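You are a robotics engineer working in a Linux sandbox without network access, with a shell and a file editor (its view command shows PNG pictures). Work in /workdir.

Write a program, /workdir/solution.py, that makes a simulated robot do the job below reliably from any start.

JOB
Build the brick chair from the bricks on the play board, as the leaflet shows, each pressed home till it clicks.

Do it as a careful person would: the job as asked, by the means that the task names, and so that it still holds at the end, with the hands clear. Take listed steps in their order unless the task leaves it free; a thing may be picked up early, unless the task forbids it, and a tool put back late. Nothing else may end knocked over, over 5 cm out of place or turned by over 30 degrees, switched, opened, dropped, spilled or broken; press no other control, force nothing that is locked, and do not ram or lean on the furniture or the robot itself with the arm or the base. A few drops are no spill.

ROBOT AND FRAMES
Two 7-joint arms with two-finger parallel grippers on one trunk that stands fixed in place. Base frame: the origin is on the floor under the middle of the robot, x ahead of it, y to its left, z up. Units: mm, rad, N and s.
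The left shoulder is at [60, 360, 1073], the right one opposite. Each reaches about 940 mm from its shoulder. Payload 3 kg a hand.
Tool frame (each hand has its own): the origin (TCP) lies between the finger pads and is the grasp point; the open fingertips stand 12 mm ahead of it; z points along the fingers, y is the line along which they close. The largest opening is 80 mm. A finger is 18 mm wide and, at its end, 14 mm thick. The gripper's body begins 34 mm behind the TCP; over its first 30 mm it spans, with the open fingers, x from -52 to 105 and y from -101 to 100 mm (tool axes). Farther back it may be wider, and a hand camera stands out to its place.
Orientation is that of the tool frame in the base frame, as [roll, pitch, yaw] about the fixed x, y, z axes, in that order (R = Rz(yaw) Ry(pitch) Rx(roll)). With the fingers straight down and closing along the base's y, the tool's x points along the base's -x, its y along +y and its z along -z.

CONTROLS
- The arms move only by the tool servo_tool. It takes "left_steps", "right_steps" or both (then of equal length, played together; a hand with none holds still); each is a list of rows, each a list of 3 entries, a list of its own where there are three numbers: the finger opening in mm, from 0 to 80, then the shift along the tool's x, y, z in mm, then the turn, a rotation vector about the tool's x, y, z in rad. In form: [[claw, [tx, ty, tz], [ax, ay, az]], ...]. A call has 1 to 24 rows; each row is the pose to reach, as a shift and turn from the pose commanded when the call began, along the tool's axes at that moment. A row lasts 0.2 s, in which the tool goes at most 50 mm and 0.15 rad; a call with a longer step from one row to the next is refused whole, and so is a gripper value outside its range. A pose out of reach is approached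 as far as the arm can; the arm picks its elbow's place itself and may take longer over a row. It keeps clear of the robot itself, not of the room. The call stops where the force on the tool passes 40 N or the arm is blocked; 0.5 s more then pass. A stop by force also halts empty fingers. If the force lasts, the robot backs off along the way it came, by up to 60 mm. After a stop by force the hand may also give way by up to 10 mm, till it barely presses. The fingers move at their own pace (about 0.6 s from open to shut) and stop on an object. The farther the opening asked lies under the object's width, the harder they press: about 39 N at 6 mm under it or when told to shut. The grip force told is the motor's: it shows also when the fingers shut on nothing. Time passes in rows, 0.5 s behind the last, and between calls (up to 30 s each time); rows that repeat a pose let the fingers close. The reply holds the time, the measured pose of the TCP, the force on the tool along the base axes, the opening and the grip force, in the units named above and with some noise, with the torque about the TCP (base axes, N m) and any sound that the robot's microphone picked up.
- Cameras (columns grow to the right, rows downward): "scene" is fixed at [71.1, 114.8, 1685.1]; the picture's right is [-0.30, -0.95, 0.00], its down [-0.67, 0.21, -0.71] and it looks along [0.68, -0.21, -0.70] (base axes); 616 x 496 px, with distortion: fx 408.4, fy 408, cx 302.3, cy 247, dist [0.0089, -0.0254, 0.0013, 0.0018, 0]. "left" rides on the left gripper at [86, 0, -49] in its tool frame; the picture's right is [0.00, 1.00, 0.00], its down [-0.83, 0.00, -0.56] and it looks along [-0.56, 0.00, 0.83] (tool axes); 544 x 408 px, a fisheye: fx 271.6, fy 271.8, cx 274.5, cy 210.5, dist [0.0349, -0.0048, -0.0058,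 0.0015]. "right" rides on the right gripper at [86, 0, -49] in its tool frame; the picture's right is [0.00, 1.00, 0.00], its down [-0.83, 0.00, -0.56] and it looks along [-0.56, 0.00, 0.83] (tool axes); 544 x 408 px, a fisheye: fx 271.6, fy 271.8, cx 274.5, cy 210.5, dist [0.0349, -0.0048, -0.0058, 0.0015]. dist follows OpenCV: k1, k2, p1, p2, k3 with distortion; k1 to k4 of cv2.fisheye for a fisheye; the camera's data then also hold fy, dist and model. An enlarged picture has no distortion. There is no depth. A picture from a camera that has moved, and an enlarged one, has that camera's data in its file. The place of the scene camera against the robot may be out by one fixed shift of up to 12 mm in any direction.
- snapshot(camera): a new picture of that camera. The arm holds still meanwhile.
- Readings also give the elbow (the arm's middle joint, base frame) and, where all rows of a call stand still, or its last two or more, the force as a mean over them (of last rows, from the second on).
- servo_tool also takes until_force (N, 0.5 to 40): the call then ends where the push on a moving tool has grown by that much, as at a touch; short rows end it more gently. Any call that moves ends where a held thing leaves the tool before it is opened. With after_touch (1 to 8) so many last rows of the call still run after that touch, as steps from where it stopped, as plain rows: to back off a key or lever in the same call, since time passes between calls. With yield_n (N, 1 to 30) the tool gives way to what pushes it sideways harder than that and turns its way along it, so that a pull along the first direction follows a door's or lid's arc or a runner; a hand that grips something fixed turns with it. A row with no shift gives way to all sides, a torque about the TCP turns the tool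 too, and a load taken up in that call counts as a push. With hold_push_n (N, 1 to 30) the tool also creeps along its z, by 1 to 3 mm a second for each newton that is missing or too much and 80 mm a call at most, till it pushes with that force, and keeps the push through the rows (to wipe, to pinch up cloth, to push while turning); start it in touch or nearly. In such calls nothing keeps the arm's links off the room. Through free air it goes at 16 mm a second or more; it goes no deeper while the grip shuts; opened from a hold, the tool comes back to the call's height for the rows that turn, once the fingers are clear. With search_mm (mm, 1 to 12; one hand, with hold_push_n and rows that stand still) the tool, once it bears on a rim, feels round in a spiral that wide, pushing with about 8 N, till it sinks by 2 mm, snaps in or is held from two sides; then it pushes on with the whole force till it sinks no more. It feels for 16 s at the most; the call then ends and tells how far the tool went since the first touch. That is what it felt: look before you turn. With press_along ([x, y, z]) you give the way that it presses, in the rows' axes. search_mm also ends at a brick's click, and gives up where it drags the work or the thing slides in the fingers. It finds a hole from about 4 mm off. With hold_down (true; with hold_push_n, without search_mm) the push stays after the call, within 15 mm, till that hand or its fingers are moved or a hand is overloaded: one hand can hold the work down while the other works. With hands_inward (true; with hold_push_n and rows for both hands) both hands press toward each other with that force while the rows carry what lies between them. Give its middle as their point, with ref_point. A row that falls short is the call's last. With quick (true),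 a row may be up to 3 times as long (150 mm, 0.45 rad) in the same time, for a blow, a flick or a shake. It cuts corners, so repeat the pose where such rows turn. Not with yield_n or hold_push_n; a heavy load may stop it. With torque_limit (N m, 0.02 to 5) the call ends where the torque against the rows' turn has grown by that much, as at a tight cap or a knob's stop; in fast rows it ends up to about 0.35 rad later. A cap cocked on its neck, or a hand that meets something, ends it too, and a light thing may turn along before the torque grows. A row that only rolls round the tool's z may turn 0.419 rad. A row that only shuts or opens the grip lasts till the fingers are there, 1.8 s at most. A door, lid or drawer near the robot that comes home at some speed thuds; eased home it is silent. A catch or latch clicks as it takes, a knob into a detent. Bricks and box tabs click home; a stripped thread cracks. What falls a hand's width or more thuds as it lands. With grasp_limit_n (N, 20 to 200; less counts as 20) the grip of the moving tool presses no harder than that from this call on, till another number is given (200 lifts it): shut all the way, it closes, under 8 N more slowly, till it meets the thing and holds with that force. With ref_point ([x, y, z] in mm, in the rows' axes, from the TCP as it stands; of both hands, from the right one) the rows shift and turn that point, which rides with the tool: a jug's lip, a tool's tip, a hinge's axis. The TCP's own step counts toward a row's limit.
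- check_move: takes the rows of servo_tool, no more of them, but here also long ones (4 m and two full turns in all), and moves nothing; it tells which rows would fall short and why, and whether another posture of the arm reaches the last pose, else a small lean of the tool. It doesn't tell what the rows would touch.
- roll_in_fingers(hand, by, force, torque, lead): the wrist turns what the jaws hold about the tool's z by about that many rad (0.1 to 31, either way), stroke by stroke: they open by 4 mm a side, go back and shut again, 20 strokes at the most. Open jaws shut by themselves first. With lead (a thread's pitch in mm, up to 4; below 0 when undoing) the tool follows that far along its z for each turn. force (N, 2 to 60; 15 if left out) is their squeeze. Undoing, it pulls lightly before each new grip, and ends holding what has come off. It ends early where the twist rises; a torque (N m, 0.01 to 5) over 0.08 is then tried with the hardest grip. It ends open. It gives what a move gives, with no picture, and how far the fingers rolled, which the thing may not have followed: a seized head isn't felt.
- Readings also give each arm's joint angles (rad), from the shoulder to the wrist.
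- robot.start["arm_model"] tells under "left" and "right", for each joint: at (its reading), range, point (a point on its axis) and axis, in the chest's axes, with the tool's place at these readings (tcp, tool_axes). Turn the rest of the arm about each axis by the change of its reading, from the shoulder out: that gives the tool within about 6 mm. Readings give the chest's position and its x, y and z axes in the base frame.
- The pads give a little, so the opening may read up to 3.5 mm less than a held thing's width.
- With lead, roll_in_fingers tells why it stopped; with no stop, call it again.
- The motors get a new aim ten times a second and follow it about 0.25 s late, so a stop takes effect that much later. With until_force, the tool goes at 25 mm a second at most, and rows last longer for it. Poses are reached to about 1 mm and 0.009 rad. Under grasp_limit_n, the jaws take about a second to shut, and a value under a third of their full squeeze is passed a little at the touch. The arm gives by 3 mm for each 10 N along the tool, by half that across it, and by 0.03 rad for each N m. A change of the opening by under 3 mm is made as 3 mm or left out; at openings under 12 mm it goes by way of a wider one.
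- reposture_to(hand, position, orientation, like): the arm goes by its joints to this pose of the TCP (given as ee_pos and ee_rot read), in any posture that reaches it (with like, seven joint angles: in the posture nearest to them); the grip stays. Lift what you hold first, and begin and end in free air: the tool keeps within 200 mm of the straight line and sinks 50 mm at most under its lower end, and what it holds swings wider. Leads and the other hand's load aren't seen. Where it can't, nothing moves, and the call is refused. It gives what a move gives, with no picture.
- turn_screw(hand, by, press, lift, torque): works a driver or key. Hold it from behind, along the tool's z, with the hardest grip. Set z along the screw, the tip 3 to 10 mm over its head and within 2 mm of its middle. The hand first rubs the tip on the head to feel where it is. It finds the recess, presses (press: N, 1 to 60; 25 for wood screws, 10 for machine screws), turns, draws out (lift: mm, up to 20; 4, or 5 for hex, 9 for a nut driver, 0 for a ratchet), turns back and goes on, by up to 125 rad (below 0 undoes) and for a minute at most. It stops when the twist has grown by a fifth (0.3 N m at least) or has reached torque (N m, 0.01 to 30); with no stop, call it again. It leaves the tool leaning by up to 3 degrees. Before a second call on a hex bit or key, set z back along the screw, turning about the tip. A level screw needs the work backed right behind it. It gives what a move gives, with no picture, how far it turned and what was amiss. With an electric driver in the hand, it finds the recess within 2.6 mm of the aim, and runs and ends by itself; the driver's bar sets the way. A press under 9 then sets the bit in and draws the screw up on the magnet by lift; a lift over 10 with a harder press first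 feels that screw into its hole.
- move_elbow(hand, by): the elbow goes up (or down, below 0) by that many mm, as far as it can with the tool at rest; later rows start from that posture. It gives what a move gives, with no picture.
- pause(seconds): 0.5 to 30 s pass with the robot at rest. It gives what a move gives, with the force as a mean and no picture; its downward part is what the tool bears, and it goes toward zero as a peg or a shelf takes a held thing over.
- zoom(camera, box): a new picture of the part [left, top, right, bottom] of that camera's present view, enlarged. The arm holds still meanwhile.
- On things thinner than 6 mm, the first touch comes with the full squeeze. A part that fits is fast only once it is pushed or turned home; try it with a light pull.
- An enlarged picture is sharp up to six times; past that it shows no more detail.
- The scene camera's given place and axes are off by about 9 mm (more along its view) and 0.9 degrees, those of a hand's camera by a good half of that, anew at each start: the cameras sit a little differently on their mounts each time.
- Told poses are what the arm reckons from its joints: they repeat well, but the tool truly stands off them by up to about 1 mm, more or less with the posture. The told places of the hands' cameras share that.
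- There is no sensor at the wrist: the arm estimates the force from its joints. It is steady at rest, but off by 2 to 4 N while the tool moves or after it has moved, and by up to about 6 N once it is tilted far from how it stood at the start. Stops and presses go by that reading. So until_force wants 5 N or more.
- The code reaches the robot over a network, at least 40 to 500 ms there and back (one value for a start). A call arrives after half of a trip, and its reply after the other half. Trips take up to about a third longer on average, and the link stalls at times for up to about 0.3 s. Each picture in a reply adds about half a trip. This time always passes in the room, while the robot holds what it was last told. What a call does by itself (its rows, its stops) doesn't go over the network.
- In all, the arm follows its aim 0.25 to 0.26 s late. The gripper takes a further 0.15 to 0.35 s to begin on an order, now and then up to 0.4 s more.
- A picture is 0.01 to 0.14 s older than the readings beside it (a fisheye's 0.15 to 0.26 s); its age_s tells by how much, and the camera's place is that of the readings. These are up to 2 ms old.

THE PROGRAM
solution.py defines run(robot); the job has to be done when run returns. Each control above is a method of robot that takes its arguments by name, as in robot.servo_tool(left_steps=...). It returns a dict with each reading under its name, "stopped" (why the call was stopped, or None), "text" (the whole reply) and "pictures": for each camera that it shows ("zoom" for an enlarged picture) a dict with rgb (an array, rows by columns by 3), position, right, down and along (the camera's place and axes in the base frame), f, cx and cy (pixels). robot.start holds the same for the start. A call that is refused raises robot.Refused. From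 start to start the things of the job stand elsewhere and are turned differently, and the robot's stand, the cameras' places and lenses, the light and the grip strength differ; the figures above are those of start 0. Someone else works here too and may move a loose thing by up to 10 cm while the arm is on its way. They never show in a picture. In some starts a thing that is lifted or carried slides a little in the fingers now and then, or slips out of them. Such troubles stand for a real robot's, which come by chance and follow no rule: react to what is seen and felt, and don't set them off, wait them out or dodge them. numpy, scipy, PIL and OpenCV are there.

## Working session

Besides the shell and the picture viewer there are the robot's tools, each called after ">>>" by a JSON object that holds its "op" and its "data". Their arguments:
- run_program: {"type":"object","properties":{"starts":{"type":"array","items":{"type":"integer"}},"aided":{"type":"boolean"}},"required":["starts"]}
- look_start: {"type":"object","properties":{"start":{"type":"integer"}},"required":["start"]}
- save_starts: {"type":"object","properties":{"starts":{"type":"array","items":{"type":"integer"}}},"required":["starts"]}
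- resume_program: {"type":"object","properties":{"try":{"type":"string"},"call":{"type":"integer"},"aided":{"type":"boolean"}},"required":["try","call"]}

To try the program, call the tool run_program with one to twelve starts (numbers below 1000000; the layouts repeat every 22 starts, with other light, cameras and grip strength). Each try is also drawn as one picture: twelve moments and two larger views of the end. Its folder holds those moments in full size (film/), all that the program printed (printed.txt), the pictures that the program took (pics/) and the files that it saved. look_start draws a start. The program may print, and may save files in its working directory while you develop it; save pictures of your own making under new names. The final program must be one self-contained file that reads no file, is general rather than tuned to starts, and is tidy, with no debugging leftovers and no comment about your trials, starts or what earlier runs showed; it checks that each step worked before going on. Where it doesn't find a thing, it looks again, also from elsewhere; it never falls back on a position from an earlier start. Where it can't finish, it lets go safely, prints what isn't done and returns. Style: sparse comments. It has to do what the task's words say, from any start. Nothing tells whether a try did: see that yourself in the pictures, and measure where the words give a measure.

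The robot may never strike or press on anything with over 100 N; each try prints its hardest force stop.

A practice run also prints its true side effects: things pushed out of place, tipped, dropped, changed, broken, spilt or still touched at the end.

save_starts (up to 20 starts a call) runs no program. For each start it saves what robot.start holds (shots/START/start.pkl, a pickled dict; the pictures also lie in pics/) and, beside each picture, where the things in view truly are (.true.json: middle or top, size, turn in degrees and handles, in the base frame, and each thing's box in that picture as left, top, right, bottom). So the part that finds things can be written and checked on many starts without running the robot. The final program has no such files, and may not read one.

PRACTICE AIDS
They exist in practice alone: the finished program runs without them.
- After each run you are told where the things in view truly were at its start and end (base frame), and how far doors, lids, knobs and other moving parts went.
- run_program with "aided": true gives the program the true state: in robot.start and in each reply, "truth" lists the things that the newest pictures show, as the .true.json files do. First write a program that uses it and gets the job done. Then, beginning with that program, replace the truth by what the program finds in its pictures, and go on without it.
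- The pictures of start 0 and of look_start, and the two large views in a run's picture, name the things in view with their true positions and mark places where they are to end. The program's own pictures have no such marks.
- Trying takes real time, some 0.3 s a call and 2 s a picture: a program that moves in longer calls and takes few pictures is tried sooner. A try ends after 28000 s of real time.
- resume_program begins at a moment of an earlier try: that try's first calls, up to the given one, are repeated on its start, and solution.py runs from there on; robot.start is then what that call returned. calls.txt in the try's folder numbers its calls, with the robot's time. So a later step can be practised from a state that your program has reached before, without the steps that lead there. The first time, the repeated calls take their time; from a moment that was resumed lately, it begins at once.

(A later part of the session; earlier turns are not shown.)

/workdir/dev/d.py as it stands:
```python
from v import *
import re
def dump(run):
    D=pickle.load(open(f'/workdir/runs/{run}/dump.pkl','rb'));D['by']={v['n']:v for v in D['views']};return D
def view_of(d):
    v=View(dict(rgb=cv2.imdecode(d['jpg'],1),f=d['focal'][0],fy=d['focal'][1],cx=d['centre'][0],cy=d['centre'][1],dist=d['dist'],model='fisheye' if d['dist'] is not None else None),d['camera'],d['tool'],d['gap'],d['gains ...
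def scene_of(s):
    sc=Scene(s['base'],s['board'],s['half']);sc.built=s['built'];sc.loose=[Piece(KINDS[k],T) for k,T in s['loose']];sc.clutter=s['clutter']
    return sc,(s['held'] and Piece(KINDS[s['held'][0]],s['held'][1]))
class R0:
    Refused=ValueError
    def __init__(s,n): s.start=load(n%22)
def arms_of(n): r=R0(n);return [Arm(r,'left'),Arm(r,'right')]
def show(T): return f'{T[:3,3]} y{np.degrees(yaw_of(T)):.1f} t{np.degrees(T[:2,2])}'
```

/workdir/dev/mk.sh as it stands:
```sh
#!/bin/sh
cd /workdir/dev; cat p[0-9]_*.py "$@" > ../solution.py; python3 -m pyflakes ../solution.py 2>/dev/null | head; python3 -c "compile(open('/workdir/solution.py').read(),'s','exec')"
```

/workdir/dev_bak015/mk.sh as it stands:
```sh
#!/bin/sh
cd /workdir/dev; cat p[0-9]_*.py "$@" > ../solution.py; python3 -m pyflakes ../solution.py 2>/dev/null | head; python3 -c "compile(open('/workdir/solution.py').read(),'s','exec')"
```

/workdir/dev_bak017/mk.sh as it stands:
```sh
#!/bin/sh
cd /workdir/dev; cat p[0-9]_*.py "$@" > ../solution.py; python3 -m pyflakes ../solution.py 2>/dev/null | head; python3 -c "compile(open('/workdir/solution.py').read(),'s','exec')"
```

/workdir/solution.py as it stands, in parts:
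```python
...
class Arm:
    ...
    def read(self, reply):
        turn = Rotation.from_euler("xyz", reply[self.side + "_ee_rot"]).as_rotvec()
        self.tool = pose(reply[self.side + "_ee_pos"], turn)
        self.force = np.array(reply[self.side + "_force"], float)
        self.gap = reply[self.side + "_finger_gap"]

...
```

```bash
cd /workdir; sed -n 950,1275p solution.py; cat /tmp/s4.txt
```

```text
WIDTH = 2 * half_size(LEG)[1]
HOVER = 50.0
# Gripper's body, camera, and wrist, for y >= 0 in the tool frame.
BODY = np.array([[[-52, -1, -75], [40, 101, -34]], [[40, -1, -95], [108, 50, -34]],
                 [[-60, -1, -120], [60, 104, -75]], [[-75, -1, -290], [75, 75, -120]]], float)
FOREARM, FOREARM_RADIUS = np.array([[0, -60, 0], [300, 60, 0]], float), 78.0
UNDERSIDE = np.vstack([surface(box, 25) * [1, s, 1] for box in BODY[:2] for s in (1, -1)])

Grasp = namedtuple("Grasp", "cost arm piece tool opening direct")


def cheapest(options):
    return min((option for option in options if option), key=lambda option: option[0], default=None)


def finger_boxes(opening):
    y = opening / 2
    return np.array([[[-9.5, y, -10], [9.5, y + 14, TIP]], [[-10.5, y + 3, -19], [10.5, y + 20, -10]],
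                     [[-11, y + 9, -34], [11, y + 24, -19]]])


class Space:
    """Tells how much room an arm has among the given pieces and the scene's other things."""

    def __init__(self, scene, pieces):
        self.scene, self.points = scene, skins(pieces)

    def room(self, arm, tool, opening, load=None):
        back, forearm = inv(tool), arm.forearm(tool)
        boxes = np.concatenate([finger_boxes(opening), BODY]).transpose(1, 0, 2)
        under = apply(tool, UNDERSIDE)
        room = (under[:, 2] - self.scene.ground(under, 20)).min() - 4
        for points, radius, margins in ((self.points, 170, [0.5] * 3 + [3] * 4), (self.scene.clutter, 380, 9)):
            high = apply(inv(forearm), points[points[:, 2] > forearm[2, 3] - 120])
            room = min(room, box_distance(high, FOREARM).min(initial=1e6) - FOREARM_RADIUS)
            near = apply(back, points[norm(points - tool[:3, 3]) < radius])
            if len(near) and room > -15:
                mirrored = np.c_[near[:, 0], np.abs(near[:, 1]), near[:, 2]]
                room = min(room, (box_distance(mirrored[:, None], boxes) - margins).min())
                if load:
                    room = min(room, box_distance(apply(inv(load.T), near), bounds(load.kind)).min() - np.min(margins))
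        return room


def apart(points, pieces):
    """Least distance, seen from above, between points and pieces."""
    return min(box_distance(apply(inv(T), points)[:, :2], bounds(kind)[:, :2]).min(initial=1e6) for kind, T in pieces)


def neighbours(scene, pieces, within, skip=None):
    """The loose pieces near the given ones, the nearest first."""
    gaps = [(apart(skins([(p.kind, p.T)]), pieces), p) for p in scene.loose if p is not skip]
    return [p for gap, p in sorted(gaps, key=lambda g: g[0]) if gap < within]


@lru_cache(None)
def grasp_table(kind):
    """Tool poses in a piece's frame, their costs, and which of them can press the piece home."""
    end = half_size(kind)[0] - 14
    rows = []
    for turn, lean, roll, skew, offset in itertools.product(
            symmetries(kind), (0, 0.15, -0.15, 0.3, -0.3, 0.45, -0.45, 0.6, -0.6, 0.75, -0.75),
            (0, 0.15, -0.15, 0.28, -0.28), (0, 0.3, -0.3), (0, end / 2, -end / 2, end, -end) if end > 9 else (0,)):
        lift = 6.5 - 4 * abs(lean) if kind.height > PLATE else 0.3
        anchor = pose((offset, 0, lift + 5 * np.cos(lean) + 9 * abs(np.sin(lean))), (0, 0, skew))
        tool = turn @ anchor @ pose(turn=(roll, 0, 0)) @ pose(turn=(0, lean, 0)) @ DOWN @ pose((0, 0, 5 - TIP))
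        cost = 30 * abs(lean) + 110 * abs(roll) + 130 * abs(skew) + 0.45 * abs(offset)
        rows.append((tool, cost, not (roll or skew or offset) and abs(lean) < 0.35))
    # A square brick that has tumbled is taken by its middle, leaning as far towards its studs as can be.
    for turn, lean in itertools.product(symmetries(kind) * (kind.nx == 2), np.arange(0.85, 2 * np.pi - 0.85, 0.08)):
        tool = turn @ pose((0, 0, kind.height / 2), (0, lean, 0)) @ DOWN @ pose((0, 0, -TIP))
        rows.append((tool, 90 * abs(wrap(lean)) - 30 + 38 * (lean > np.pi), False))
    return tuple(np.array(column) for column in zip(*rows))


def fit_fingers(scene, piece, tool):
    """The tool centred on the piece and kept off what is under it, with the width to span; None if it would not hold."""
    body = surface(bounds(piece.kind, False), 3)
    column = np.vstack([apply(raised(piece.T, -drop), body) for drop in (0, 6, 12)])
    for _ in range(2):
        local = apply(inv(tool), column)
        span = local[(np.abs(local[:, 0]) < 12) & (local[:, 2] < TIP + 1), 1]
        if not len(span):
            return None
        tool, width = tool @ pose((0, (span.min() + span.max()) / 2, 0)), np.ptp(span)
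        tips = apply(tool, [(x, s * (width / 2 + y), TIP) for x in (-9, 9) for s in (1, -1) for y in (0, 9, 19)])
        floor = scene.ground(tips, 2) + 0.3
        if skins([(piece.kind, piece.T)])[:, 2].min() > scene.board[2, 3] + 4:
            floor = np.maximum(floor, scene.support(tips, piece) + 1.5)
        tool = raised(tool, max(0, (floor - tips[:, 2]).max()))
    local = apply(inv(tool) @ piece.T, body)
    local = local[np.abs(local[:, 0]) < 9]
    for side in (1, -1):
        face = local[side * local[:, 1] > (side * local[:, 1]).max(initial=0) - 3.5]
        if TIP - face[:, 2].min(initial=99) < (6.5 if piece.kind.height > PLATE else 3):
            return None
    return tool, width


def grasps(scene, arm, piece, space, direct=False):
    """Grasps that the arm has room and reach for, roughly the cheapest first."""
    local, cost, plain = grasp_table(piece.kind)
    tools = piece.T @ local
    spare = arm.prospect(tools)
    twist = arm.twist(tools)[1]
    cost = cost + 20 * norm(lean_of(tools)) + 0.5 * np.maximum(25 - spare, 0)
    cost = cost + 2 * twist ** 2 + 1.5 * np.abs(twist - arm.twist(arm.tool)[1])
    usable = (spare > 5) & (norm(lean_of(tools)) < 0.8) & (plain | (not direct))
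    for k in [k for k in np.argsort(cost) if usable[k]][:500]:
        if space.room(arm, raised(tools[k], 5), WIDTH + 6) < 0:
            continue
        tool, width = fit_fingers(scene, piece, tools[k]) or (None, 99)
        for slack in (7, 3):
            opening = width + 2 * slack
            room = min(space.room(arm, T, opening) for T in descent(tool)) if opening < 80 else -1
            if room > 0:
                yield Grasp(cost[k] + 7 - slack + 3 * max(4 - room, 0), arm, piece, tool, opening, direct)
                break


def any_grasp(scene, arms, piece, pieces=None, direct=False):
    space = Space(scene, scene.pieces(piece) if pieces is None else pieces)
    return cheapest(g for arm in arms for g in itertools.islice(grasps(scene, arm, piece, space, direct), 4))


def hindrances(scene, grasp, tools):
    """The loose pieces that are in the hand's way at these poses."""
    return [p for p in scene.loose if p is not grasp.piece and min(
        Space(scene, [(p.kind, p.T)]).room(grasp.arm, tool, grasp.opening) for tool in tools) <= 0]


def descent(tool):
    return [raised(tool, z) for z in (40, 20, 0)]


def low_hand(scene, tools, opening):
    """Points on the hand, at these poses, that are low enough to meet a brick on the board."""
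    points = np.vstack([surface(box, 12) * [1, side, 1] for box in (*finger_boxes(opening), *BODY) for side in (1, -1)])
    points = np.vstack([apply(tool, points) for tool in tools])
    return points[points[:, 2] < scene.board[2, 3] + 32]


def seatings(scene, arm, held, space, index):
    """Ways (cost, slot) in which the arm can press a held piece on as that part of the chair."""
    found = []
    for turn in symmetries(held.kind):
        slot = CHAIR[index][1] @ turn
        tool = scene.base.T @ slot @ inv(held.T)
        spare = min(arm.prospect(tool), arm.reach(raised(tool, HOVER)))
        room = space.room(arm, tool, WIDTH + 3) if spare > 10 else -1
        if room > 0:
            found.append((0.3 * max(50 - spare, 0) + 2 * arm.twist(tool)[1] ** 2 + 3 * max(1.5 - room, 0), slot))
    return sorted(found, key=lambda f: f[0])


def direct_grasp(scene, arms, piece, index, site):
    """The best grasp that can go on to press the piece on as that part of the chair, among the site's pieces."""
    space, site = Space(scene, scene.pieces(piece, index)), Space(scene, site)
    return cheapest(grasp._replace(cost=grasp.cost + cost) for arm in arms
                    for grasp in itertools.islice(grasps(scene, arm, piece, space, True), 6)
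                    for cost, _ in seatings(scene, arm, Piece(piece.kind, inv(grasp.tool) @ piece.T), site, index))


def urgent(scene, arms, piece):
    """Whether a piece had better be moved before the chair's next part goes on."""
    now, then = (placed(CHAIR[:n], scene.base.T) for n in (scene.built, scene.built + 1))
    for direct in (True, False):
        if any_grasp(scene, arms, piece, then, direct):
            return False
        if any_grasp(scene, arms, piece, now, direct) or scene.built > LEGS and not piece.laid:
            return True
    return False


def reach_over(arm, poses):
    """Millimetres that the arm has to spare over pieces at these poses, with the hand upright."""
    return np.max([arm.reach(poses @ turn @ raised(DOWN, 15)) for turn in symmetries(BEAM)], axis=0)


def free_spot(scene, arm, arms, held, keep_out):
    """A pose on the board, off the points to keep out of, where the arm can lay the held piece to be taken again."""
    def serves(*indices):
        return lambda p: all(direct_grasp(scene, arms, p, k, placed(CHAIR[:k], scene.base.T)) for k in set(indices))

    uses = [k for k in range(scene.built, len(CHAIR)) if CHAIR[k][0] is held.kind] or [scene.built]
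    fitters = [a for a in arms if reach_over(a, scene.base.T @ CHAIR[uses[0]][1]) > 0] or arms
    space = Space(scene, scene.pieces())
    centres = grid(scene.board, scene.half - 25, 15).reshape(-1, 3)
    spots = np.array([flat(c, yaw) for c in centres for yaw in np.arange(12) * np.pi / 6])
    feet = spots[:, None, :3, 3] + studs(held.kind) @ spots[:, :3, :2].transpose(0, 2, 1)
    gaps = cKDTree(np.vstack([space.points, scene.clutter, *keep_out])[:, :2]).query(feet[..., :2])[0].min(1) - 10
    tools = spots @ inv(held.T)
    spare = arm.prospect(tools)
    upright = np.max([reach_over(a, spots) for a in fitters], axis=0)
    order = np.argsort(norm(tools[:, :3, 3] - arm.tool[:3, 3]) + 3 * np.maximum(40 - np.minimum(spare, upright), 0)
                       + 25 * np.abs(arm.twist(tools)[1] - arm.twist(arm.tool)[1]))
    order = order[(spare[order] > 8) & (scene.inset(feet[order]).min(1) > 15)]
    wishes = [(serves(uses[0], uses[-1]), 15, (23, 12)), (serves(uses[0]), 15, (23, 12)),
              (lambda p: any_grasp(scene, arms, p, direct=True), 15, (23, 12)), (lambda p: True, -np.inf, (5,))]
    for handy, reach, distances in wishes[2 * (latitude(scene, arms, scene.base.T) < 0):]:
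        for distance in distances:
            for k in order[(gaps[order] > distance) & (upright[order] > reach)][:250]:
                if space.room(arm, tools[k], WIDTH + 10) > 0 and handy(Piece(held.kind, spots[k])):
                    return spots[k]


def as_laid(held, slant):
    """The held piece as it will stand, upright and on the same ground, once laid down with the hand at that slant."""
    T = between_pads(held, slant).T
    return Piece(held.kind, T @ pose(skins([(held.kind, inv(T) @ held.T)])[:, 2].min() * UP))


def way_to_lay(scene, arm, arms, held, keep_out):
    """A free spot for the held piece, and the slant that the hand can take out of it there; None if there is none."""
    for slant in np.unique(np.minimum(tilt_of(DOWN @ held.T), np.arange(0.1, 0.95, 0.08)))[::-1]:
        laid = as_laid(held, slant)
        if apply(inv(laid.T), UNDERSIDE)[:, 2].min() > 4:
            spot = free_spot(scene, arm, arms, laid, keep_out)
            if spot is not None:
                return spot, slant


def latitude(scene, arms, base):
    """Millimetres to spare for the chair at that pose: on the board, and in one arm's reach for the parts to come."""
    slots = np.array([base @ slot for _, slot in CHAIR[scene.built:]])
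    spare = max(reach_over(arm, slots).min() for arm in arms)
    return min(scene.inset(apply(base, corners(bounds(BASE)))).min() + 7, spare - 14)


def drawn(tool, shift):
    return [shifted(tool, t * shift + 3 * UP) for t in np.linspace(0, 1, 2 + int(norm(shift) / 50))]


def fingertip_hold(scene, arms, piece, points, shift=0 * UP):
    """The best pose in which shut fingers bear on a piece at one of these points of it, and can go on by a shift."""
    there = Space(scene, scene.pieces(piece))
    here = Space(scene, scene.pieces()) if piece is scene.base else there
    found = []
    for point, arm, lean, yaw in itertools.product(points, arms, (0, 0.2, 0.4, 0.6, 0.7, 0.8), np.arange(12) * np.pi / 6):
        top = apply(piece.T, point)
        tool = downward(top, yaw + yaw_of(piece.T), lean * unit(np.cross(top - arm.shoulder, UP)))
        tips = apply(tool, corners(np.array([[-8, -12, TIP], [8, 12, TIP]])))
        tool = shifted(tool, top - np.average(tips, 0, np.exp(tips[:, 2].min() - tips[:, 2])))
        start, *way = drawn(tool, shift)
        if (min(arm.prospect(tool), arm.reach(way[-1])) > 8 and here.room(arm, start, 0) > 0
                and all(there.room(arm, T, 0) > 0 for T in way)):
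            cost = 40 * lean + 2 * arm.twist(tool)[1] ** 2 + 0.3 * max(40 - arm.reach(tool), 0)
            found.append(Grasp(cost + 0.4 * norm(point - points[0]), arm, piece, tool, 0, False))
    return cheapest(found)


def top_points(kind):
    """Points on the studs that fingertips can bear on: the middle one first."""
    x, y = (kind.nx - 2) * PITCH / 2, (kind.ny - 2) * PITCH / 2
    return np.array([(*xy, kind.height + STUD_H) for xy in dict.fromkeys([(0, 0), *itertools.product((x, -x), (y, -y))])])


def drawing_points(scene, piece):
    """Where fingertips bear on a piece to draw it along: on its high side if it leans."""
    if tumbled(piece.T):
        points = apply(piece.T, skin(piece.kind))
        return [apply(inv(piece.T), points[points[:, 2] > points[:, 2].max() - 1.5].mean(0))]
    if piece is not scene.base or scene.built == 1:
        return top_points(piece.kind) + 8 * unit(piece.T[2, :3] * [1, 1, 0]) * (tilt_of(piece.T) > 0.06)
    centre = apply(piece.T, 200 * UP)
    return [(scene.support(centre) - piece.T[2, 3]) * UP]


def slides(scene, piece, fixed):
    """Straight slides (shift, poses passed, loose pieces in the way) for a piece, the least trouble first."""
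    inset, level = scene.inset(piece.T[:3, 3]), tilt_of(piece.T) < 0.06
    beside = level and skins([(piece.kind, piece.T)])[:, 2].min() < scene.board[2, 3] - 5
    walls = np.vstack([skins([(p.kind, p.T) for p in fixed]), scene.clutter[scene.clutter[:, 2] < piece.T[2, 3] + 50]])
    found = []
    for a, distance in itertools.product(np.arange(16) * np.pi / 8, (15, 30, 50, 75, 100, 125, 150, 175, 200, 240)):
        shift = distance * scene.board[:3, :3] @ [np.cos(a), np.sin(a), 0]
        swept = [(piece.kind, shifted(piece.T, t * shift)) for t in np.linspace(8 / distance, 1, distance // 20 + 2)]
        end = piece.T[:3, 3] + shift
        gain = scene.inset(end) - inset
        if not beside:
            swept.append((piece.kind, flat(np.r_[end[:2], scene.board[2, 3]], yaw_of(piece.T))))
        if (abs(gain) < 3 if beside else gain > min(25 - inset, 0 if level else 20)) and apart(walls, swept) > 2:
            found.append((shift, swept, neighbours(scene, swept, 3, piece)))
    return sorted(found, key=lambda f: norm(f[0]) + 100 * len(f[2]))


def route(scene, arm, goal, load=None):
    """Rows from the arm's pose to the goal that keep clear of everything, as low as can be."""
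    space, opening = Space(scene, scene.pieces()), max(arm.gap, arm.opening)
    need = min(10, space.room(arm, arm.aim, opening, load) - 1, space.room(arm, goal, opening, load) - 1)

    def over(T, z):
        T = raised(T, z - T[2, 3])
        inward = unit((arm.shoulder - T[:3, 3]) * [1, 1, 0])
        return shifted(T, inward * np.clip(1.3 * (3 - arm.reach(T)), 0, 80))

    low = max(arm.aim[2, 3], goal[2, 3])
    middle_way = downward(arm.shoulder + [450, -arm.sign * 200, 0], 0)
    ways = [[goal]] + [[over(T, low + rise) for T in (arm.aim, *via, goal)] + [goal]
                       for via in ((), (middle_way,)) for rise in (0, 25, 50, 90, 140, 200, 280)]
    for waypoints in ways:
        poses = arm.path(waypoints, 22 if load else 40)
        if (arm.reach(np.array(poses)).min() > min(0, arm.reach(arm.aim) - 1)
                and all(space.room(arm, T, opening, load) >= need for T in poses) and arm.can_do(poses)):
            return poses
    arm.shunned.append(goal)
    raise Trouble(f"the {arm.side} hand finds no free way")


def between_pads(held, most=np.pi):
    """A held piece once the pads have squared it up, with at most so much slant."""
    slant = np.clip(np.arctan2(-held.T[0, 2], -held.T[2, 2]), -most, most)
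    T = pose(middle(held.kind, held.T) * [1, 0, 1], (0, slant, 0)) @ DOWN
    return Piece(held.kind, T @ pose((0, 0, -held.kind.height / 2)))


def firm(held):
    """Whether a piece sits between the pads so that it can be pressed on."""
    top = apply(held.T, held.kind.height * UP)
    return abs(top[0]) < 8 and top[2] < TIP - 3 and held.T[2, 2] < -0.9


# ---------------------------------------------------------------- building

def next_try(touches, on_studs, misses):
    """The likeliest offset at which a piece slips over its studs, from where and how high it has touched down so far."""
new 105 st 16 ok 31s Ly2 1 2 3 4 Lo6 Ly8 Ly2 Lr6 5 Lr6 6 7 Lr6 8 9 10 11 12 13 14
```

```bash
cd /workdir; sed -n 1275,1570p solution.py
```

```text
    """The likeliest offset at which a piece slips over its studs, from where and how high it has touched down so far."""
    spots = grid(np.eye(4), (2, 2), 0.1).reshape(-1, 3)
    chance = np.exp(-norm(spots * [1, 1.3, 0]) ** 2)
    for touch, weight in [(t, 4 if t[2] < on_studs - 0.45 else -0.9) for t in touches] + [(t, -0.4) for t in misses]:
        chance *= 1 + weight * np.exp(-4 * norm((spots - touch)[:, :2]) ** 2)
    return spots[chance.argmax()]


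class Builder:
    def __init__(self, robot):
        self.arms = [Arm(robot, side) for side in ("left", "right")]
        self.arm, self.scene = self.arms[0], None
        self.held, self.to_press, self.keep_out = None, False, ()
        self.unsure_at = None
        self.rng = np.random.default_rng(0)

    # ---- moving about

    def travel(self, goal):
        arm = self.arm
        arm.aim = arm.tool
        stopped = arm.play(route(self.scene, arm, goal, self.held) + [goal])
        self.check_hold()
        if stopped:
            arm.shunned.append(goal)
            raise Trouble(f"the {arm.side} hand was stopped on its way: {stopped}")

    def rise(self, height=HOVER):
        self.arm.move(raised(self.arm.tool, height), step=15)

    def rise_clear(self):
        """Lifts the fingers, and what they hold, above the chair."""
        top = skins(self.scene.pieces())[:, 2].max()
        self.rise(max(top + 45 - self.arm.tool[2, 3], 0))

    def park(self):
        arm = self.arm
        try:
            self.travel(arm.parking)
        except Trouble:
            self.rise(max(arm.shoulder[2] - arm.tool[2, 3], 0))
            arm.reposture(arm.parking)

    def use(self, arm):
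        if arm is not self.arm:
            self.park()
            self.arm = arm

    def check_hold(self):
        if self.held and self.arm.gap < WIDTH - 8:
            name, self.held, self.unsure_at = self.held.kind.name, None, self.arm.tool[:3, 3]
            raise Trouble(f"the {name} is no longer between the fingers")

    # ---- looking

    def survey(self):
        """Finds the base plate, the board and whatever stands around it."""
        for arm in self.arms:
            arm.calibrate()
            arm.move(raised(arm.tool, max(arm.shoulder[2] + 80 - arm.tool[2, 3], 0)), arm.parking)
        base, stations = None, []
        for spots in (((370, 190), (620, 190)), ((500, 400), (560, -60)), ((660, 300), (300, 380))):
            for arm in self.arms:
                for ahead, inward in spots:
                    station = downward(arm.shoulder + [ahead, -arm.sign * inward, 65], 0)
                    arm.move(station)
                    if not arm.calibrated:
                        arm.calibrate()
                    views = []
                    for step in ((-40, 0, 0), (0, 40 * arm.sign, 0), (0, 0, 0)):
                        arm.move(shifted(station, step))
                        views.insert(0, arm.view())
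                    stations.append((arm, views))
                    for guess in base_guesses(views[0]):
                        if base is None:
                            base = confirm_base(arm.view(apply(guess, corners(bounds(BASE))), 20), guess)
                arm.move(arm.parking)
            if base is not None:
                break
        else:
            raise Trouble("the green base plate is nowhere to be seen")
        showing = [(arm, views[0]) for arm, views in stations if views[0].clear(skins([(BASE, base)])).mean() > 0.7]
        for arm in self.arms:
            whites = [white_near(view, base) for a, view in showing if a is arm]
            arm.gains = 1 / np.median([w / w.mean() for w in whites] or [np.ones(3)], axis=0)
        self.scene = Scene(base, *board_outline([view for _, view in showing], base))
        points = []
        for _, views in stations:
            height = views[0].eye[2]
            points.append(stereo_points(views, height - 1 / np.linspace(1 / (height - base[2, 3] + 40), 1 / 100, 70)))
        self.scene.set_clutter(np.vstack(points))

    def look_at(self, point, height, spin=0.0):
        """Brings a camera over a point of the table; tells whether that worked."""
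        arm = self.arm if self.held else min(self.arms, key=lambda a: norm(point - a.shoulder) - 90 * (a is self.arm))
        out = (point - arm.shoulder) * [1, 1, 0]
        space = Space(self.scene, self.scene.pieces())
        for back in range(50, 350, 40):
            place = np.r_[point[:2], self.scene.board[2, 3] + height] - back * unit(out)
            tool = downward(place, np.arctan2(out[1], out[0]) + spin)
            if arm.prospect(tool) > 25 and space.room(arm, tool, 80, self.held) > 20:
                self.use(arm)
                arm.opening = arm.opening if self.held else 80
                self.travel(tool)
                return True
        return False

    def search(self):
        """Looks over the table, from one place after another, till the chair and every piece are accounted for."""
        scene, chair_seen = self.scene, False
        places = [(apply(scene.board, (*(scene.half * xy), 0)), height, margin) for xy, height, margin in (
            [((x, 0), 250, 70) for x in (-0.55, 0.55)] +
            [((x, y), 190, 150) for x, y in ((0.8, 0.7), (0.8, -0.8), (0, -0.9), (-0.8, -0.8), (-0.8, 0.7), (0, 0.7))])]
        if self.unsure_at is not None:
            places.insert(0, (self.unsure_at, 200, 110))
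        self.rise_clear()
        for point, height, margin in places:
            if not self.look_at(point, height + self.rng.uniform(0, 30), self.rng.uniform(-0.4, 0.4)):
                continue
            view = self.arm.view()
            if not chair_seen and view.clear(skins([(BASE, scene.base.T)])).mean() > 0.6:
                chair_seen = self.locate(scene.base) or self.find_chair(view)
            for piece in list(scene.loose):
                others = scene.pieces(piece) + self.in_hand(view)
                share = colour_share(view, alone(piece.kind), piece.T, scene.white(view), others)
                if share is not None and share < 0.25:
                    scene.loose.remove(piece)
            for colour in ("yellow", "orange", "red", "brown") * (not self.held):
                self.add_pieces(view, colour, margin)
            if chair_seen and not self.held:
                self.add_unpressed()
            if chair_seen and (self.held or not scene.missing()):
                break
        if not chair_seen:
            self.unsure_at = scene.base.T[:3, 3]
            raise Trouble("the chair is not to be seen")
        self.unsure_at = None

    def add_pieces(self, view, colour, margin):
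        scene, tried = self.scene, []
        while len(tried) < 8 and any(kind.colour == colour for kind in scene.missing()):
            fresh = [p for p in scene.sightings(view, colour, margin) if all(norm(p.mean(0) - t) > 12 for t in tried)]
            if not fresh:
                break
            tried.append(fresh[0].mean(0))
            piece = scene.identify(self.arm.view(fresh[0], 30), colour, fresh[0])
            if piece:
                scene.add(piece)

    def add_unpressed(self):
        """Looks for a missing piece on top of its own studs, where its colour may not stand out."""
        scene = self.scene
        kind, slot = scene.next_part()
        piece = Piece(kind, raised(slot, STUD_H))
        if kind in scene.missing() and self.locate(piece) and not any(
                overlap((kind, piece.T), other) for other in scene.pieces()):
            scene.add(piece)

    def find_chair(self, view):
        """Seeks the base plate, with all that is on it, wherever the whole picture shows green."""
        scene = self.scene
        cells = grid(raised(scene.board, PLATE), scene.half + 70)
        rgb, seen = look_down(view, cells)
        green = ndimage.binary_closing(seen & has_colour(rgb, "green"), np.ones((25, 25)))
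        for patch in patches(green, 4, 150)[:2]:
            centre = np.r_[cells[patch].mean(0)[:2], scene.board[2, 3]]
            close = self.arm.view(apply(flat(centre, 0), [(-90, -90, 0), (90, 90, 0), (-90, 90, 90), (90, -90, 90)]))
            poses = [flat(centre, yaw_of(scene.base.T) + a) for a in np.arange(0, 2 * np.pi, 0.025)]
            T, score = fit_body(close, scene.parts(scene.base), poses, 55, self.in_hand(close))
            if score > 0.44 and (colour_share(close, scene.parts(scene.base), T) or 0) > 0.5:
                scene.base.T = T
                return True
        return False

    def in_hand(self, view):
        return [(self.held.kind, view.tool @ self.held.T)] if self.held else []

    def locate(self, piece):
        """Measures anew where a loose piece or the chair stands; returns the picture if it was still there."""
        scene, parts = self.scene, self.scene.parts(piece)
        self.arm.call("pause", seconds=0.5)
        view = self.arm.view(skins(placed(parts, piece.T)), 14)
        others = scene.pieces(piece) + self.in_hand(view)
        for window, spins in ((10, [0]), (24, np.arange(-0.3, 0.31, 0.03))):
            T, score = fit_body(view, parts, [piece.T @ flat((0, 0, 0), a) for a in sorted(spins, key=abs)], window, others)
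            share = colour_share(view, parts, T, others=others)
            if score > (0.44 if piece is scene.base else 0.6) and (share is None or share > 0.4):
                piece.T = T
                return view
        self.unsure_at = piece.T[:3, 3]
        if piece in scene.loose:
            scene.loose.remove(piece)

    def measure_held(self):
        """Measures how the piece sits between the fingers."""
        arm, held = self.arm, self.held
        arm.call("pause", seconds=0.5)
        self.check_hold()
        view = arm.view(skins([(held.kind, arm.tool @ held.T)]), 12)
        for window, swings in ((4, [0]), (20, np.arange(-0.6, 0.61, 0.03))):
            poses = [view.tool @ pose(turn=(0, a, 0)) @ held.T for a in sorted(swings, key=abs)]
            T, score = fit_body(view, alone(held.kind), poses, window, doubt=(9, 9, 9, 0.01, 0.2, 0.01))
            if score > 0.58:
                held.T = inv(view.tool) @ T
                return True
        return False

    def take_aim(self, slot):
        """The tool's pose that seats the held piece, from a close look at the studs that are to take it."""
        scene, held = self.scene, self.held
        box = bounds(held.kind, False) * [1, 1, 0] + [[-24, -24, -5.5], [24, 24, STUD_H + 1]]
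        view = self.arm.view(apply(scene.base.T @ slot, corners(box)), 0)
        others = scene.pieces(scene.base) + self.in_hand(view)
        points, tangents = visible_edges(view, scene.parts(scene.base), scene.base.T, others)
        near = box_distance(apply(inv(slot), points), box) < 0
        prior = (scene.base.T, (0.6, 0.6, 0.1, 0.001, 0.001, 0.004))
        T, score = fit_edges([(view, points[near], tangents[near])], scene.base.T, 0.8, prior)
        return aside((T if score > 0.45 else scene.base.T) @ slot @ inv(held.T), self.arm.bias)

    def astray(self, view, index):
        """How far a part of the chair is seen to be off its place, in all and sideways; zeros if that cannot be seen."""
        kind, expected = placed(CHAIR, self.scene.base.T)[index]
        others = self.scene.pieces()
        T, score = fit_body(view, alone(kind), [expected], 4, others[:index] + others[index + 1:])
        off = (apply(T, corners(bounds(kind))) - apply(expected, corners(bounds(kind)))) * (score > 0.55)
        return norm(off).max(), norm(off[:, :2].mean(0))

    # ---- handling

    def approach(self, grasp, plan):
        """Brings the fingers just over a piece; plan(arms) gives a fresh grasp once it has been seen from close by."""
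        arm, piece = grasp.arm, grasp.piece
        self.use(arm)
        for _ in range(3):
            hover = raised(grasp.tool, HOVER)
            arm.opening = max(grasp.opening, 50)
            self.travel(hover)
            if not self.locate(piece):
                raise Trouble(f"the {piece.kind.name} is not where it was seen")
            grasp = plan([arm])
            if grasp is None:
                raise Trouble(f"the {piece.kind.name} lies less handy than it seemed")
            if norm(raised(grasp.tool, HOVER)[:3, 3] - hover[:3, 3]) < 25:
                break
        arm.opening = grasp.opening
        self.travel(raised(grasp.tool, 30))
        arm.settle(raised(grasp.tool, 30), within=1.0, tries=1)
        return grasp

    def pick(self, grasp, plan, keep_out=()):
        grasp = self.approach(grasp, plan)
        arm, piece = grasp.arm, grasp.piece
        arm.move(raised(arm.aim, -30), step=5, until_force=9)
        if norm(arm.tool[:3, 3] - grasp.tool[:3, 3]) < 3.5:
            arm.open_to(0)
        if not arm.opening == 0 or abs(arm.gap - WIDTH) > 4:
            arm.shunned.append(grasp.tool)
            self.let_go(grasp.opening)
            self.unsure_at = piece.T[:3, 3]
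            raise Trouble(f"the fingers did not get round the {piece.kind.name}")
        self.scene.loose.remove(piece)
        self.held, self.keep_out = between_pads(Piece(piece.kind, inv(arm.tool) @ piece.T)), keep_out
        self.to_press = grasp.direct
        if not self.scene.in_place(piece) or self.lift_off():
            self.rise(40)
            self.to_press &= self.measure_held()

    def let_go(self, opening):
        self.arm.open_to(opening)
        self.held = None
        self.rise()

    def lay_down(self):
        arm, scene, held = self.arm, self.scene, self.held
        way = way_to_lay(scene, arm, self.arms, held, self.keep_out)
        if not way:
            self.keep_out, self.unsure_at = (), scene.base.T[:3, 3]
            raise Trouble("there is no free spot for the " + held.kind.name)
        spot, slant = way

        def over_spot(height):
            return raised(spot @ inv(as_laid(held, slant).T), height)

        self.travel(over_spot(35))
        self.measure_held()
        arm.move(over_spot(15), step=10)
        self.check_hold()
        arm.move(over_spot(-1.5), step=3, until_force=6)
        self.check_hold()
        piece = Piece(held.kind, spot, laid=True)
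        scene.loose.append(piece)
        self.let_go(arm.gap + 10)
        self.locate(piece)

    def mount(self):
        """Presses the held piece on as the chair's next part."""
```

```bash
cd /workdir; sed -n 1570,1860p solution.py
```

```text
        """Presses the held piece on as the chair's next part."""
        arm, scene, held = self.arm, self.scene, self.held
        slot, height, misses = None, 28, []
        for attempt in range(10):
            ways = [way for _, way in seatings(scene, arm, held, Space(scene, scene.pieces()), scene.built)]
            if not ways or not firm(held) or latitude(scene, self.arms, scene.base.T) < -4:
                break
            slot = ways[0] if slot is None else min(ways, key=lambda way: norm(way - slot).sum())
            self.travel(raised(scene.base.T @ slot @ inv(held.T), height))
            if not self.measure_held():
                break
            if not self.locate(scene.base):
                raise Trouble("the chair is not where it was seen")
            if norm((arm.tool @ held.T - raised(scene.base.T @ slot, height))[:3, 3]) > 8 or not firm(held):
                continue
            clicks, goal = arm.clicks, self.take_aim(slot)
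            left = self.press_home(goal, misses, leeway=0.5 * (attempt + 1))
            scene.base.T = shifted(scene.base.T, ((arm.tool - goal) @ held.T)[:3, 3] * [1, 1, 0])
            if arm.clicks > clicks:
                return self.finish_part(left < 1.5)
            if not self.lift_off():
                return
            height = 16
        else:
            self.to_press, self.unsure_at = False, scene.base.T[:3, 3]
            raise Trouble(f"the {held.kind.name} does not slip over its studs")
        self.to_press = False

    def lift_off(self):
        """Lifts the held piece off the studs. Where it has caught and the chair comes along, finishes the part instead."""
        arm, scene = self.arm, self.scene
        start, standing, height = arm.tool, scene.base.T, scene.next_part()[1][2, 3]
        arm.move(raised(start, 12), step=2)
        self.measure_held()
        if self.locate(scene.base) and scene.next_part()[1][2, 3] < height + 4:
            return True
        scene.base.T = standing
        if not arm.move(raised(start, -8), step=2, until_force=10):
            raise Trouble("the chair is not where it was seen")
        self.unsure_at = None
        self.finish_part(False)
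        return False

    def bear_down(self, done):
        """Presses ever harder, till done(force) or till the force is more than a brick takes."""
        arm = self.arm
        idle = min(arm.force[2], 3)
        for _ in range(9):
            force = arm.force[2] - idle
            if done(force) or force > 27.5 or arm.move(raised(arm.aim, -2.7)):
                break

    def press_home(self, goal, misses, leeway):
        """Sets the held piece on the studs and presses it home; returns how many mm it is left above its place.

        Gives up after a few touches, as each may shift the chair, and adds them to the misses;
        or at once where the piece touches down more than leeway mm above the studs.
        """
        arm, point, clicks = self.arm, self.held.T[:3, 3], self.arm.clicks

        def offset():
            self.check_hold()
            return (apply(arm.tool, point) - apply(goal, point)) @ flat((0, 0, 0), yaw_of(goal))[:3, :3]

        def press():
            """Tells whether the piece sank; one that stands on top of the studs is not forced."""
            standing = max(offset()[2] - 0.3, STUD_H - 1.1)
            self.bear_down(lambda force: offset()[2] < (1.5 if arm.clicks > clicks else -1.3)
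                           or force > 13 and offset()[2] > standing)
            return offset()[2] <= standing

        touches, on_studs = [], STUD_H - 0.1
        arm.move(raised(goal, 6.5), step=6, until_force=10)
        for _ in range(4):
            arm.settle(aside(goal, next_try(touches, on_studs, misses) + 6.5 * UP), point, tries=2)
            above = arm.aim
            arm.move(raised(above, 2 - offset()[2]))
            touch = offset()
            if touch[2] > STUD_H + leeway:
                break
            touches.append(touch)
            if touch[2] >= on_studs - 0.45:
                on_studs = max(on_studs, touch[2])
            elif press():
                # Where a piece went home tells how this arm's camera errs.
                arm.bias += 0.4 * np.clip([*touch[:2], offset()[2]], -1, 1) * (arm.clicks > clicks)
                break
            else:
                goal, on_studs = aside(goal, (offset() - touch) * [1, 1, 0]), touch[2]
            arm.move(above)
        misses += touches
        return offset()[2]

    def tap(self, point):
        """Presses on a point of the chair with the shut fingertips; tells whether something clicked."""
        arm, scene, clicks = self.arm, self.scene, self.arm.clicks
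        hold = fingertip_hold(scene, [arm], scene.base, [point])
        if hold:
            arm.opening = 0
            self.travel(raised(hold.tool, 20))
            arm.move(raised(hold.tool, -3), step=2, until_force=6)
            self.bear_down(lambda _: arm.clicks > clicks)
            self.rise()
            arm.open_to(60)
        return arm.clicks > clicks

    def finish_part(self, clicked):
        """Lets go of a part that sits on its studs, and sees to it that it is home."""
        arm, scene, index = self.arm, self.scene, self.scene.built
        kind, slot = CHAIR[index]
        arm.move(arm.tool)
        scene.built += 1
        self.let_go(WIDTH + 4)
        for point in [*apply(slot, top_points(kind)), None]:
            view = self.locate(scene.base)
            off, sideways = self.astray(view, index) if view else (0, 0)
            if clicked and off < 2.5 or point is None and 0 < off < 1.5:
                return
            if not view or off > 7 or sideways > 1.5 or point is None:
                break
            clicked = self.tap(point)
        scene.built, self.unsure_at = index, scene.base.T[:3, 3]
        raise Trouble(f"the {kind.name} is not home")

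    def slide(self, piece, good, fixed=()):
        """Draws a piece or the chair along under the fingertips, to the handiest pose that good(pose, removed) accepts.

        Clears the way first where that is needed; tells whether there was anything to do.
        """
        scene, stuck = self.scene, set()
        points = drawing_points(scene, piece)
        bare = scene.without([p for p in scene.loose if p not in (piece, *fixed)])
        for shift, swept, blockers in slides(scene, piece, fixed) if fingertip_hold(bare, self.arms, piece, points) else ():
            def plan(arms, among=scene):
                return fingertip_hold(among, arms, piece, points, shift)

            if stuck & set(blockers) or not good(swept[-1][1], blockers):
                continue
            hold = plan(self.arms, scene.without(blockers)) or plan(self.arms, bare)
            if not hold:
                continue
            way = drawn(hold.tool, shift)
            blockers += hindrances(scene, hold, way)
            if not blockers:
                self.draw_along(self.approach(hold, plan), shift)
                return True
            keep_out = [skins(swept), low_hand(scene, way, 0)]
            if not stuck & set(blockers) and self.clear_away(blockers[0], keep_out, [*fixed, piece]):
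                return True
            stuck.add(blockers[0])
        return False

    def draw_along(self, hold, shift):
        arm, piece = hold.arm, hold.piece
        arm.move(raised(arm.aim, -22), step=8)
        arm.move(raised(arm.aim, -16), step=2, until_force=6)
        down = (-UP @ arm.aim[:3, :3]).tolist()
        arm.move(shifted(arm.aim, shift), step=10, hold_push_n=8, press_along=down)
        piece.T = shifted(piece.T, (arm.tool - hold.tool)[:3, 3] * [1, 1, 0])
        self.rise(15)
        arm.opening = 60
        self.rise()
        self.locate(piece)

    def clear_away(self, piece, keep_out=(), fixed=None):
        """Takes a step towards laying a piece where it is handy and out of the way; tells whether there is one."""
        scene, arms, fixed = self.scene, self.arms, fixed or [self.scene.base]

        def take(which, keep_out):
            def plan(arms):
                return any_grasp(scene, arms, which)
            grasp = plan(arms)
            if not grasp or keep_out and not way_to_lay(scene.without([which]), grasp.arm, arms, Piece(
                    which.kind, inv(grasp.tool) @ which.T), keep_out):
                return False
            self.pick(grasp, plan, keep_out)
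            return True

        def make_room():
            grasp = any_grasp(scene.without([p for p in scene.loose if p not in fixed]), arms, piece)
            return grasp and any(take(p, [*keep_out, low_hand(scene, [grasp.tool], grasp.opening)])
                                 for p in hindrances(scene, grasp, descent(grasp.tool)))

        def handy(T, removed):
            grasp = any_grasp(scene.without([piece, *removed]), arms, Piece(piece.kind, T))
            return grasp and grasp.cost < 40

        def graspable(chair):
            return any_grasp(scene.with_chair_at(chair), arms, piece)

        def touchable(chair):
            return fingertip_hold(scene.with_chair_at(chair), arms, piece, drawing_points(scene, piece))

        def move_chair(till):
            return len(fixed) == 1 and not till(scene.base.T) and till(raised(scene.base.T, -500)) and self.slide(
                scene.base, lambda T, _: latitude(scene, arms, T) > 8 and till(T), [piece])

        if graspable(scene.base.T):
            return take(piece, keep_out)
        return make_room() or self.slide(piece, handy, fixed) or move_chair(graspable) or move_chair(touchable)

    # ---- the job

    def fetch(self):
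        """Takes the chair's next part, or first clears away what hinders that."""
        scene, index = self.scene, self.scene.built
        kind, slot = scene.next_part()
        loose = neighbours(scene, [(BASE, scene.base.T)], np.inf)
        wanted = [p for p in loose if scene.in_place(p)] or [p for p in loose if p.kind is kind]

        def plan(arms, piece):
            return direct_grasp(scene, arms, piece, index, scene.pieces(piece))

        options = [g._replace(cost=g.cost + 10 * (g.arm is not self.arm) + 4 * k)
                   for k, g in enumerate(plan(self.arms, p) for p in wanted) if g]
        best = cheapest(options)
        others = [p for p in loose if not best or p is not best.piece]
        on_chair = [p for p in neighbours(scene, [(BASE, scene.base.T)], -2) if p in others]
        crowding = [p for p in neighbours(scene, [(kind, slot)], 20)
                    if not best and skins([(p.kind, p.T)])[:, 2].max() > slot[2, 3]]
        if any(map(self.clear_away, itertools.chain(on_chair, crowding, (p for p in others if urgent(scene, self.arms, p))))):
            return
        if best:
            return self.pick(best, lambda arms: plan(arms, best.piece))
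        awkward = cheapest(any_grasp(scene, self.arms, p) for p in wanted)
        if not any(map(self.clear_away, [awkward.piece] if awkward else wanted)):
            self.unsure_at = wanted[0].T[:3, 3]
            raise Trouble(f"the {kind.name} cannot be moved")

    def advance(self):
        scene = self.scene
        if self.unsure_at is not None:
            self.search()
        elif self.held:
            self.mount() if self.to_press else self.lay_down()
        elif not any(p.kind is CHAIR[scene.built][0] for p in scene.loose):
            self.search()
            if not any(p.kind is CHAIR[scene.built][0] for p in scene.loose):
                raise Trouble(f"no {CHAIR[scene.built][0].name} is to be seen")
        elif (spare := latitude(scene, self.arms, scene.base.T)) < 0:
            if not any(self.slide(scene.base, lambda T, _: latitude(scene, self.arms, T) > least)
                       for least in (12, min(spare + 25, 3))):
                self.unsure_at = scene.base.T[:3, 3]
                raise Trouble("the chair cannot be brought to a good place")
        else:
            self.fetch()

    def add_part(self):
        """Works till the chair has one more part."""
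        built, troubles = self.scene.built, 0
        for _ in range(60):
            try:
                self.advance()
            except Trouble as trouble:
                troubles += 1
                if troubles > 11:
                    raise
                print("Trying again:", trouble)
            if self.scene.built > built or troubles in (4, 8):
                for arm in self.arms:
                    arm.shunned.clear()
            if self.scene.built > built:
                return
        raise Trouble(f"the {CHAIR[built][0].name} would not go on")

    def stand_back(self):
        """Puts down what is held, and takes the hand away."""
        if self.held:
            with suppress(Trouble):
                self.lay_down()
        if self.held:
            self.arm.move(raised(self.arm.tool, self.scene.board[2, 3] - self.arm.tool[2, 3]), step=4, until_force=6)
            self.let_go(WIDTH + 10)
        if self.scene:
            self.park()


def run(robot):
    builder = Builder(robot)
    try:
        builder.survey()
        for _ in LEAFLET:
            builder.add_part()
        print("The chair is built.")
    except Trouble as trouble:
        left = CHAIR[builder.scene.built if builder.scene else 1:]
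        print(f"Not done, as {trouble}. Still to go on:", ", ".join(kind.name for kind, _ in left))
    with suppress(Trouble):
        builder.stand_back()
```

```bash
sleep 60; cat /tmp/s4.txt; ps aux | grep sim.py | head; cd /workdir/dev; cat sim.py; diff <(cat p5_plan.py) ../dev_bak020/p5_plan.py; diff p6_build.py ../dev_bak020/p6_build.py
```

```text
new 105 st 16 ok 31s Ly2 1 2 3 4 Lo6 Ly8 Ly2 Lr6 5 Lr6 6 7 Lr6 8 9 10 11 12 13 14
new 116 st 56 ok 33s 1 2 3 4 Lo6 5 6 Ly2 Lr6 7 Lr6 8 Ly2 9 10 11 12 13 14
agent     8499  0.0  0.0   4320  2672 ?        S    19:41   0:00 grep sim.py
from d import *
import os
def states():
    f='/tmp/states.pkl'
    if os.path.exists(f): return pickle.load(open(f,'rb'))
    S={}
    for r in sorted(glob.glob('/workdir/runs/01[5-9]_start*')+glob.glob('/workdir/runs/02*_start*')):
        try: D=dump(r.split('/')[-1])
        except Exception: continue
        st=[v['state'] for v in D['views'] if v['state'] and v['state']['built']==1 and len(v['state']['loose'])==14]
        if st: S[int(r.split('start')[1])]=st[0]
    pickle.dump(S,open(f,'wb'));return S
class SimArm(Arm):
    def call(s,c,**k): return {}
    def play(s,poses,**k):
        s.aim=s.tool=poses[-1];s.gap=max(s.opening,WIDTH-.6) if s.opening==0 else s.opening
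    def can_do(s,p): return True
    def reposture(s,g): s.aim=s.tool=g
class Dead(Exception): pass
class Sim(Builder):
    def __init__(s,n,scene):
        r=R0(n);s.arms=[SimArm(r,'left'),SimArm(r,'right')];s.arm=s.arms[0];s.scene=scene
        s.held,s.to_press,s.keep_out,s.unsure_at=None,False,(),None;s.log=[]
        for a in s.arms: a.aim=a.tool=a.parking
    def search(s):
        s.unsure_at=None;s.log.append('S')
        if s.log[-5::2]==['S']*3: raise Dead(s.log[-2])
    def locate(s,p): return True
    def measure_held(s): return True
    def take_aim(s,slot): return s.scene.base.T@slot@inv(s.held.T)
    def press_home(s,goal,*a,**k): s.arm.aim=s.arm.tool=goal;s.arm.clicks+=1;s.log.append(str(s.scene.built));return 0
    def astray(s,*a): return 0,0
    def lift_off(s): return True
    def lay_down(s):
        h=s.held;Builder.lay_down(s);s.log.append('L'+h.kind.name[0]+str(h.kind.nx))
        if s.after_lay: s.after_lay(s,h)
    after_lay=None
    def draw_along(s,hold,shift):
        p=hold.piece;s.log.append('D'+p.kind.name[0]+str(p.kind.nx));p.T=shifted(p.T,shift)
        if not tumbled(p.T):
            c=p.T[:3,3];lvl=flat(np.r_[c[:2],s.scene.ground(c)],yaw_of(p.T))
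            if tilt_of(p.T)>.06: p.T=lvl
        s.arm.aim=s.arm.tool=raised(shifted(hold.tool,shift),65)
ARMS=arms_of(0)
def far(p,T): return max(a.reach(downward(apply(T,q)+10*UP,0,.6*unit(np.cross(T[:3,3]-a.shoulder,UP)))) for a in ARMS for q in top_points(p.kind))<12
def scatter(sc,rng,keep_base=False):
    ps=[sc.base]+sorted(sc.loose,key=lambda p:-p.kind.nx);done=[]
    for p in ps:
        for _ in range(3000):
            T=flat(apply(sc.board,(*(rng.uniform(-1,1,2)*sc.half),0)),rng.uniform(0,6.3))
            if sc.inset(apply(T,corners(bounds(p.kind)))).min()>4 and not far(p,T) and (not done or apart(skins(done),[(p.kind,T)])>10 and apart(skins([(p.kind,T)]),done)>10): break
        p.T=T;done.append((p.kind,T))
def disturb(sc,rng,p=None):
    p=p or rng.choice([sc.base]*3+sc.loose)
    for _ in range(200):
        a=rng.uniform(0,6.3);T=shifted(p.T,rng.uniform(40,100)*np.array([np.cos(a),np.sin(a),0]))@flat((0,0,0),rng.uniform(-.5,.5))
        c=apply(T,corners(bounds(p.kind)));ins=sc.inset(c);loc=apply(inv(sc.board),c)
        if ins.max()<0: T[2,3]=sc.board[2,3]-9
        elif sc.inset(T[:3,3])<8: continue
        side=np.sign((inv(sc.board)@[0,0,0,1])[1])
        if (side*loc[:,1]).max()>sc.half[1]+30 or len(sc.clutter) and apart(sc.clutter[sc.clutter[:,2]<T[2,3]+40],[(p.kind,T)])<3: continue
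        o=sc.pieces(p)
        if far(p,T): continue
        if apart(skins(o),[(p.kind,T)])>1 and apart(skins([(p.kind,T)]),o)>1: p.T=T;return
def make(seed,mode):
    S={k:v for k,v in states().items() if k!=12};rng=np.random.default_rng(seed);n=sorted(S)[seed%len(S)];sc,_=scene_of(S[n])
    if mode!='same':
        M=pose((*rng.uniform(-3,3,2),0));sc.board=M@sc.board;sc.clutter=apply(M,sc.clutter)
        for p in [sc.base]+sc.loose: p.T=M@p.T
        if mode=='new': scatter(sc,rng)
        for _ in range(2): disturb(sc,rng)
    return n,Sim(n,sc),rng
def go(seed,mode,prep=None):
    n,b,rng=make(seed,mode);t=time.time();res='ok'
    import v as vv;vv.print=lambda *a:b.log.append('['+str(a[-1])+']')
    if prep: prep(b,rng)
    try:
        for _ in LEAFLET: b.add_part()
    except (Trouble,Dead) as e: res='FAIL '+str(e)
    print(mode,seed,'st',n,res,f'{time.time()-t:.0f}s',' '.join(b.log)[:260 if res=='ok' else 420],flush=True)
    if res!='ok': s=b.scene;pickle.dump((n,dict(base=s.base.T,board=s.board,half=s.half,built=s.built,loose=[(KINDS.index(p.kind),p.T) for p in s.loose],held=None,clutter=s.clutter)),open(f'/tmp/fail_{mode}_{seed}.pkl','wb'))
    return b
if __name__=='__main__':
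    for seed in eval(sys.argv[2]): go(seed,sys.argv[1])
179,183d178
< def reach_over(arm, poses):
<     """Millimetres that the arm has to spare over pieces at these poses, with the hand upright."""
<     return np.max([arm.reach(poses @ turn @ raised(DOWN, 15)) for turn in symmetries(BEAM)], axis=0)
< 
< 
186,191c181,182
<     def serves(*indices):
<         return lambda p: all(direct_grasp(scene, arms, p, k, placed(CHAIR[:k], scene.base.T)) for k in set(indices))
< 
<     uses = [k for k in range(scene.built, len(CHAIR)) if CHAIR[k][0] is held.kind] or [scene.built]
<     fitters = [a for a in arms if reach_over(a, scene.base.T @ CHAIR[uses[0]][1]) > 0] or arms
<     space = Space(scene, scene.pieces())
---
>     index = max(k for k, part in enumerate(CHAIR) if part[0] is held.kind)
>     space, site = Space(scene, scene.pieces()), placed(CHAIR[:index], scene.base.T)
198c189
<     upright = np.max([reach_over(a, spots) for a in fitters], axis=0)
---
>     upright = np.max([a.reach(spots @ turn @ raised(DOWN, 15)) for a in arms for turn in symmetries(BEAM)], axis=0)
202c193
<     wishes = [(serves(uses[0], uses[-1]), 15, (23, 12)), (serves(uses[0]), 15, (23, 12)),
---
>     wishes = [(lambda p: direct_grasp(scene, arms, p, index, site), 15, (23, 12)),
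204c195
<     for handy, reach, distances in wishes[2 * (latitude(scene, arms, scene.base.T) < 0):]:
---
>     for handy, reach, distances in wishes[int(latitude(scene, arms, scene.base.T) < 0):]:
229,230c220,221
<     slots = np.array([base @ slot for _, slot in CHAIR[scene.built:]])
<     spare = max(reach_over(arm, slots).min() for arm in arms)
---
>     slots = np.array([raised(base @ slot, 15) for _, slot in CHAIR[scene.built:]])
>     spare = max(np.max([arm.reach(slots @ turn @ DOWN) for turn in symmetries(BEAM)], axis=0).min() for arm in arms)
```

```bash
cd /workdir/dev; export OMP_NUM_THREADS=1; (timeout 3000 python sim.py same 'range(32)' > /tmp/r_same.txt 2>&1 &) ; (timeout 3000 python sim.py moved 'range(200,250)' > /tmp/r_moved.txt 2>&1 &); ./mk.sh; cp ../solution.py ../dev_bak020/solution_021.py; python -c "import ast;ast.parse(open('/workdir/solution.py').read())"; grep -n "dbg\|truth\|open(" ../solution.py
```

```text
(no output)
```

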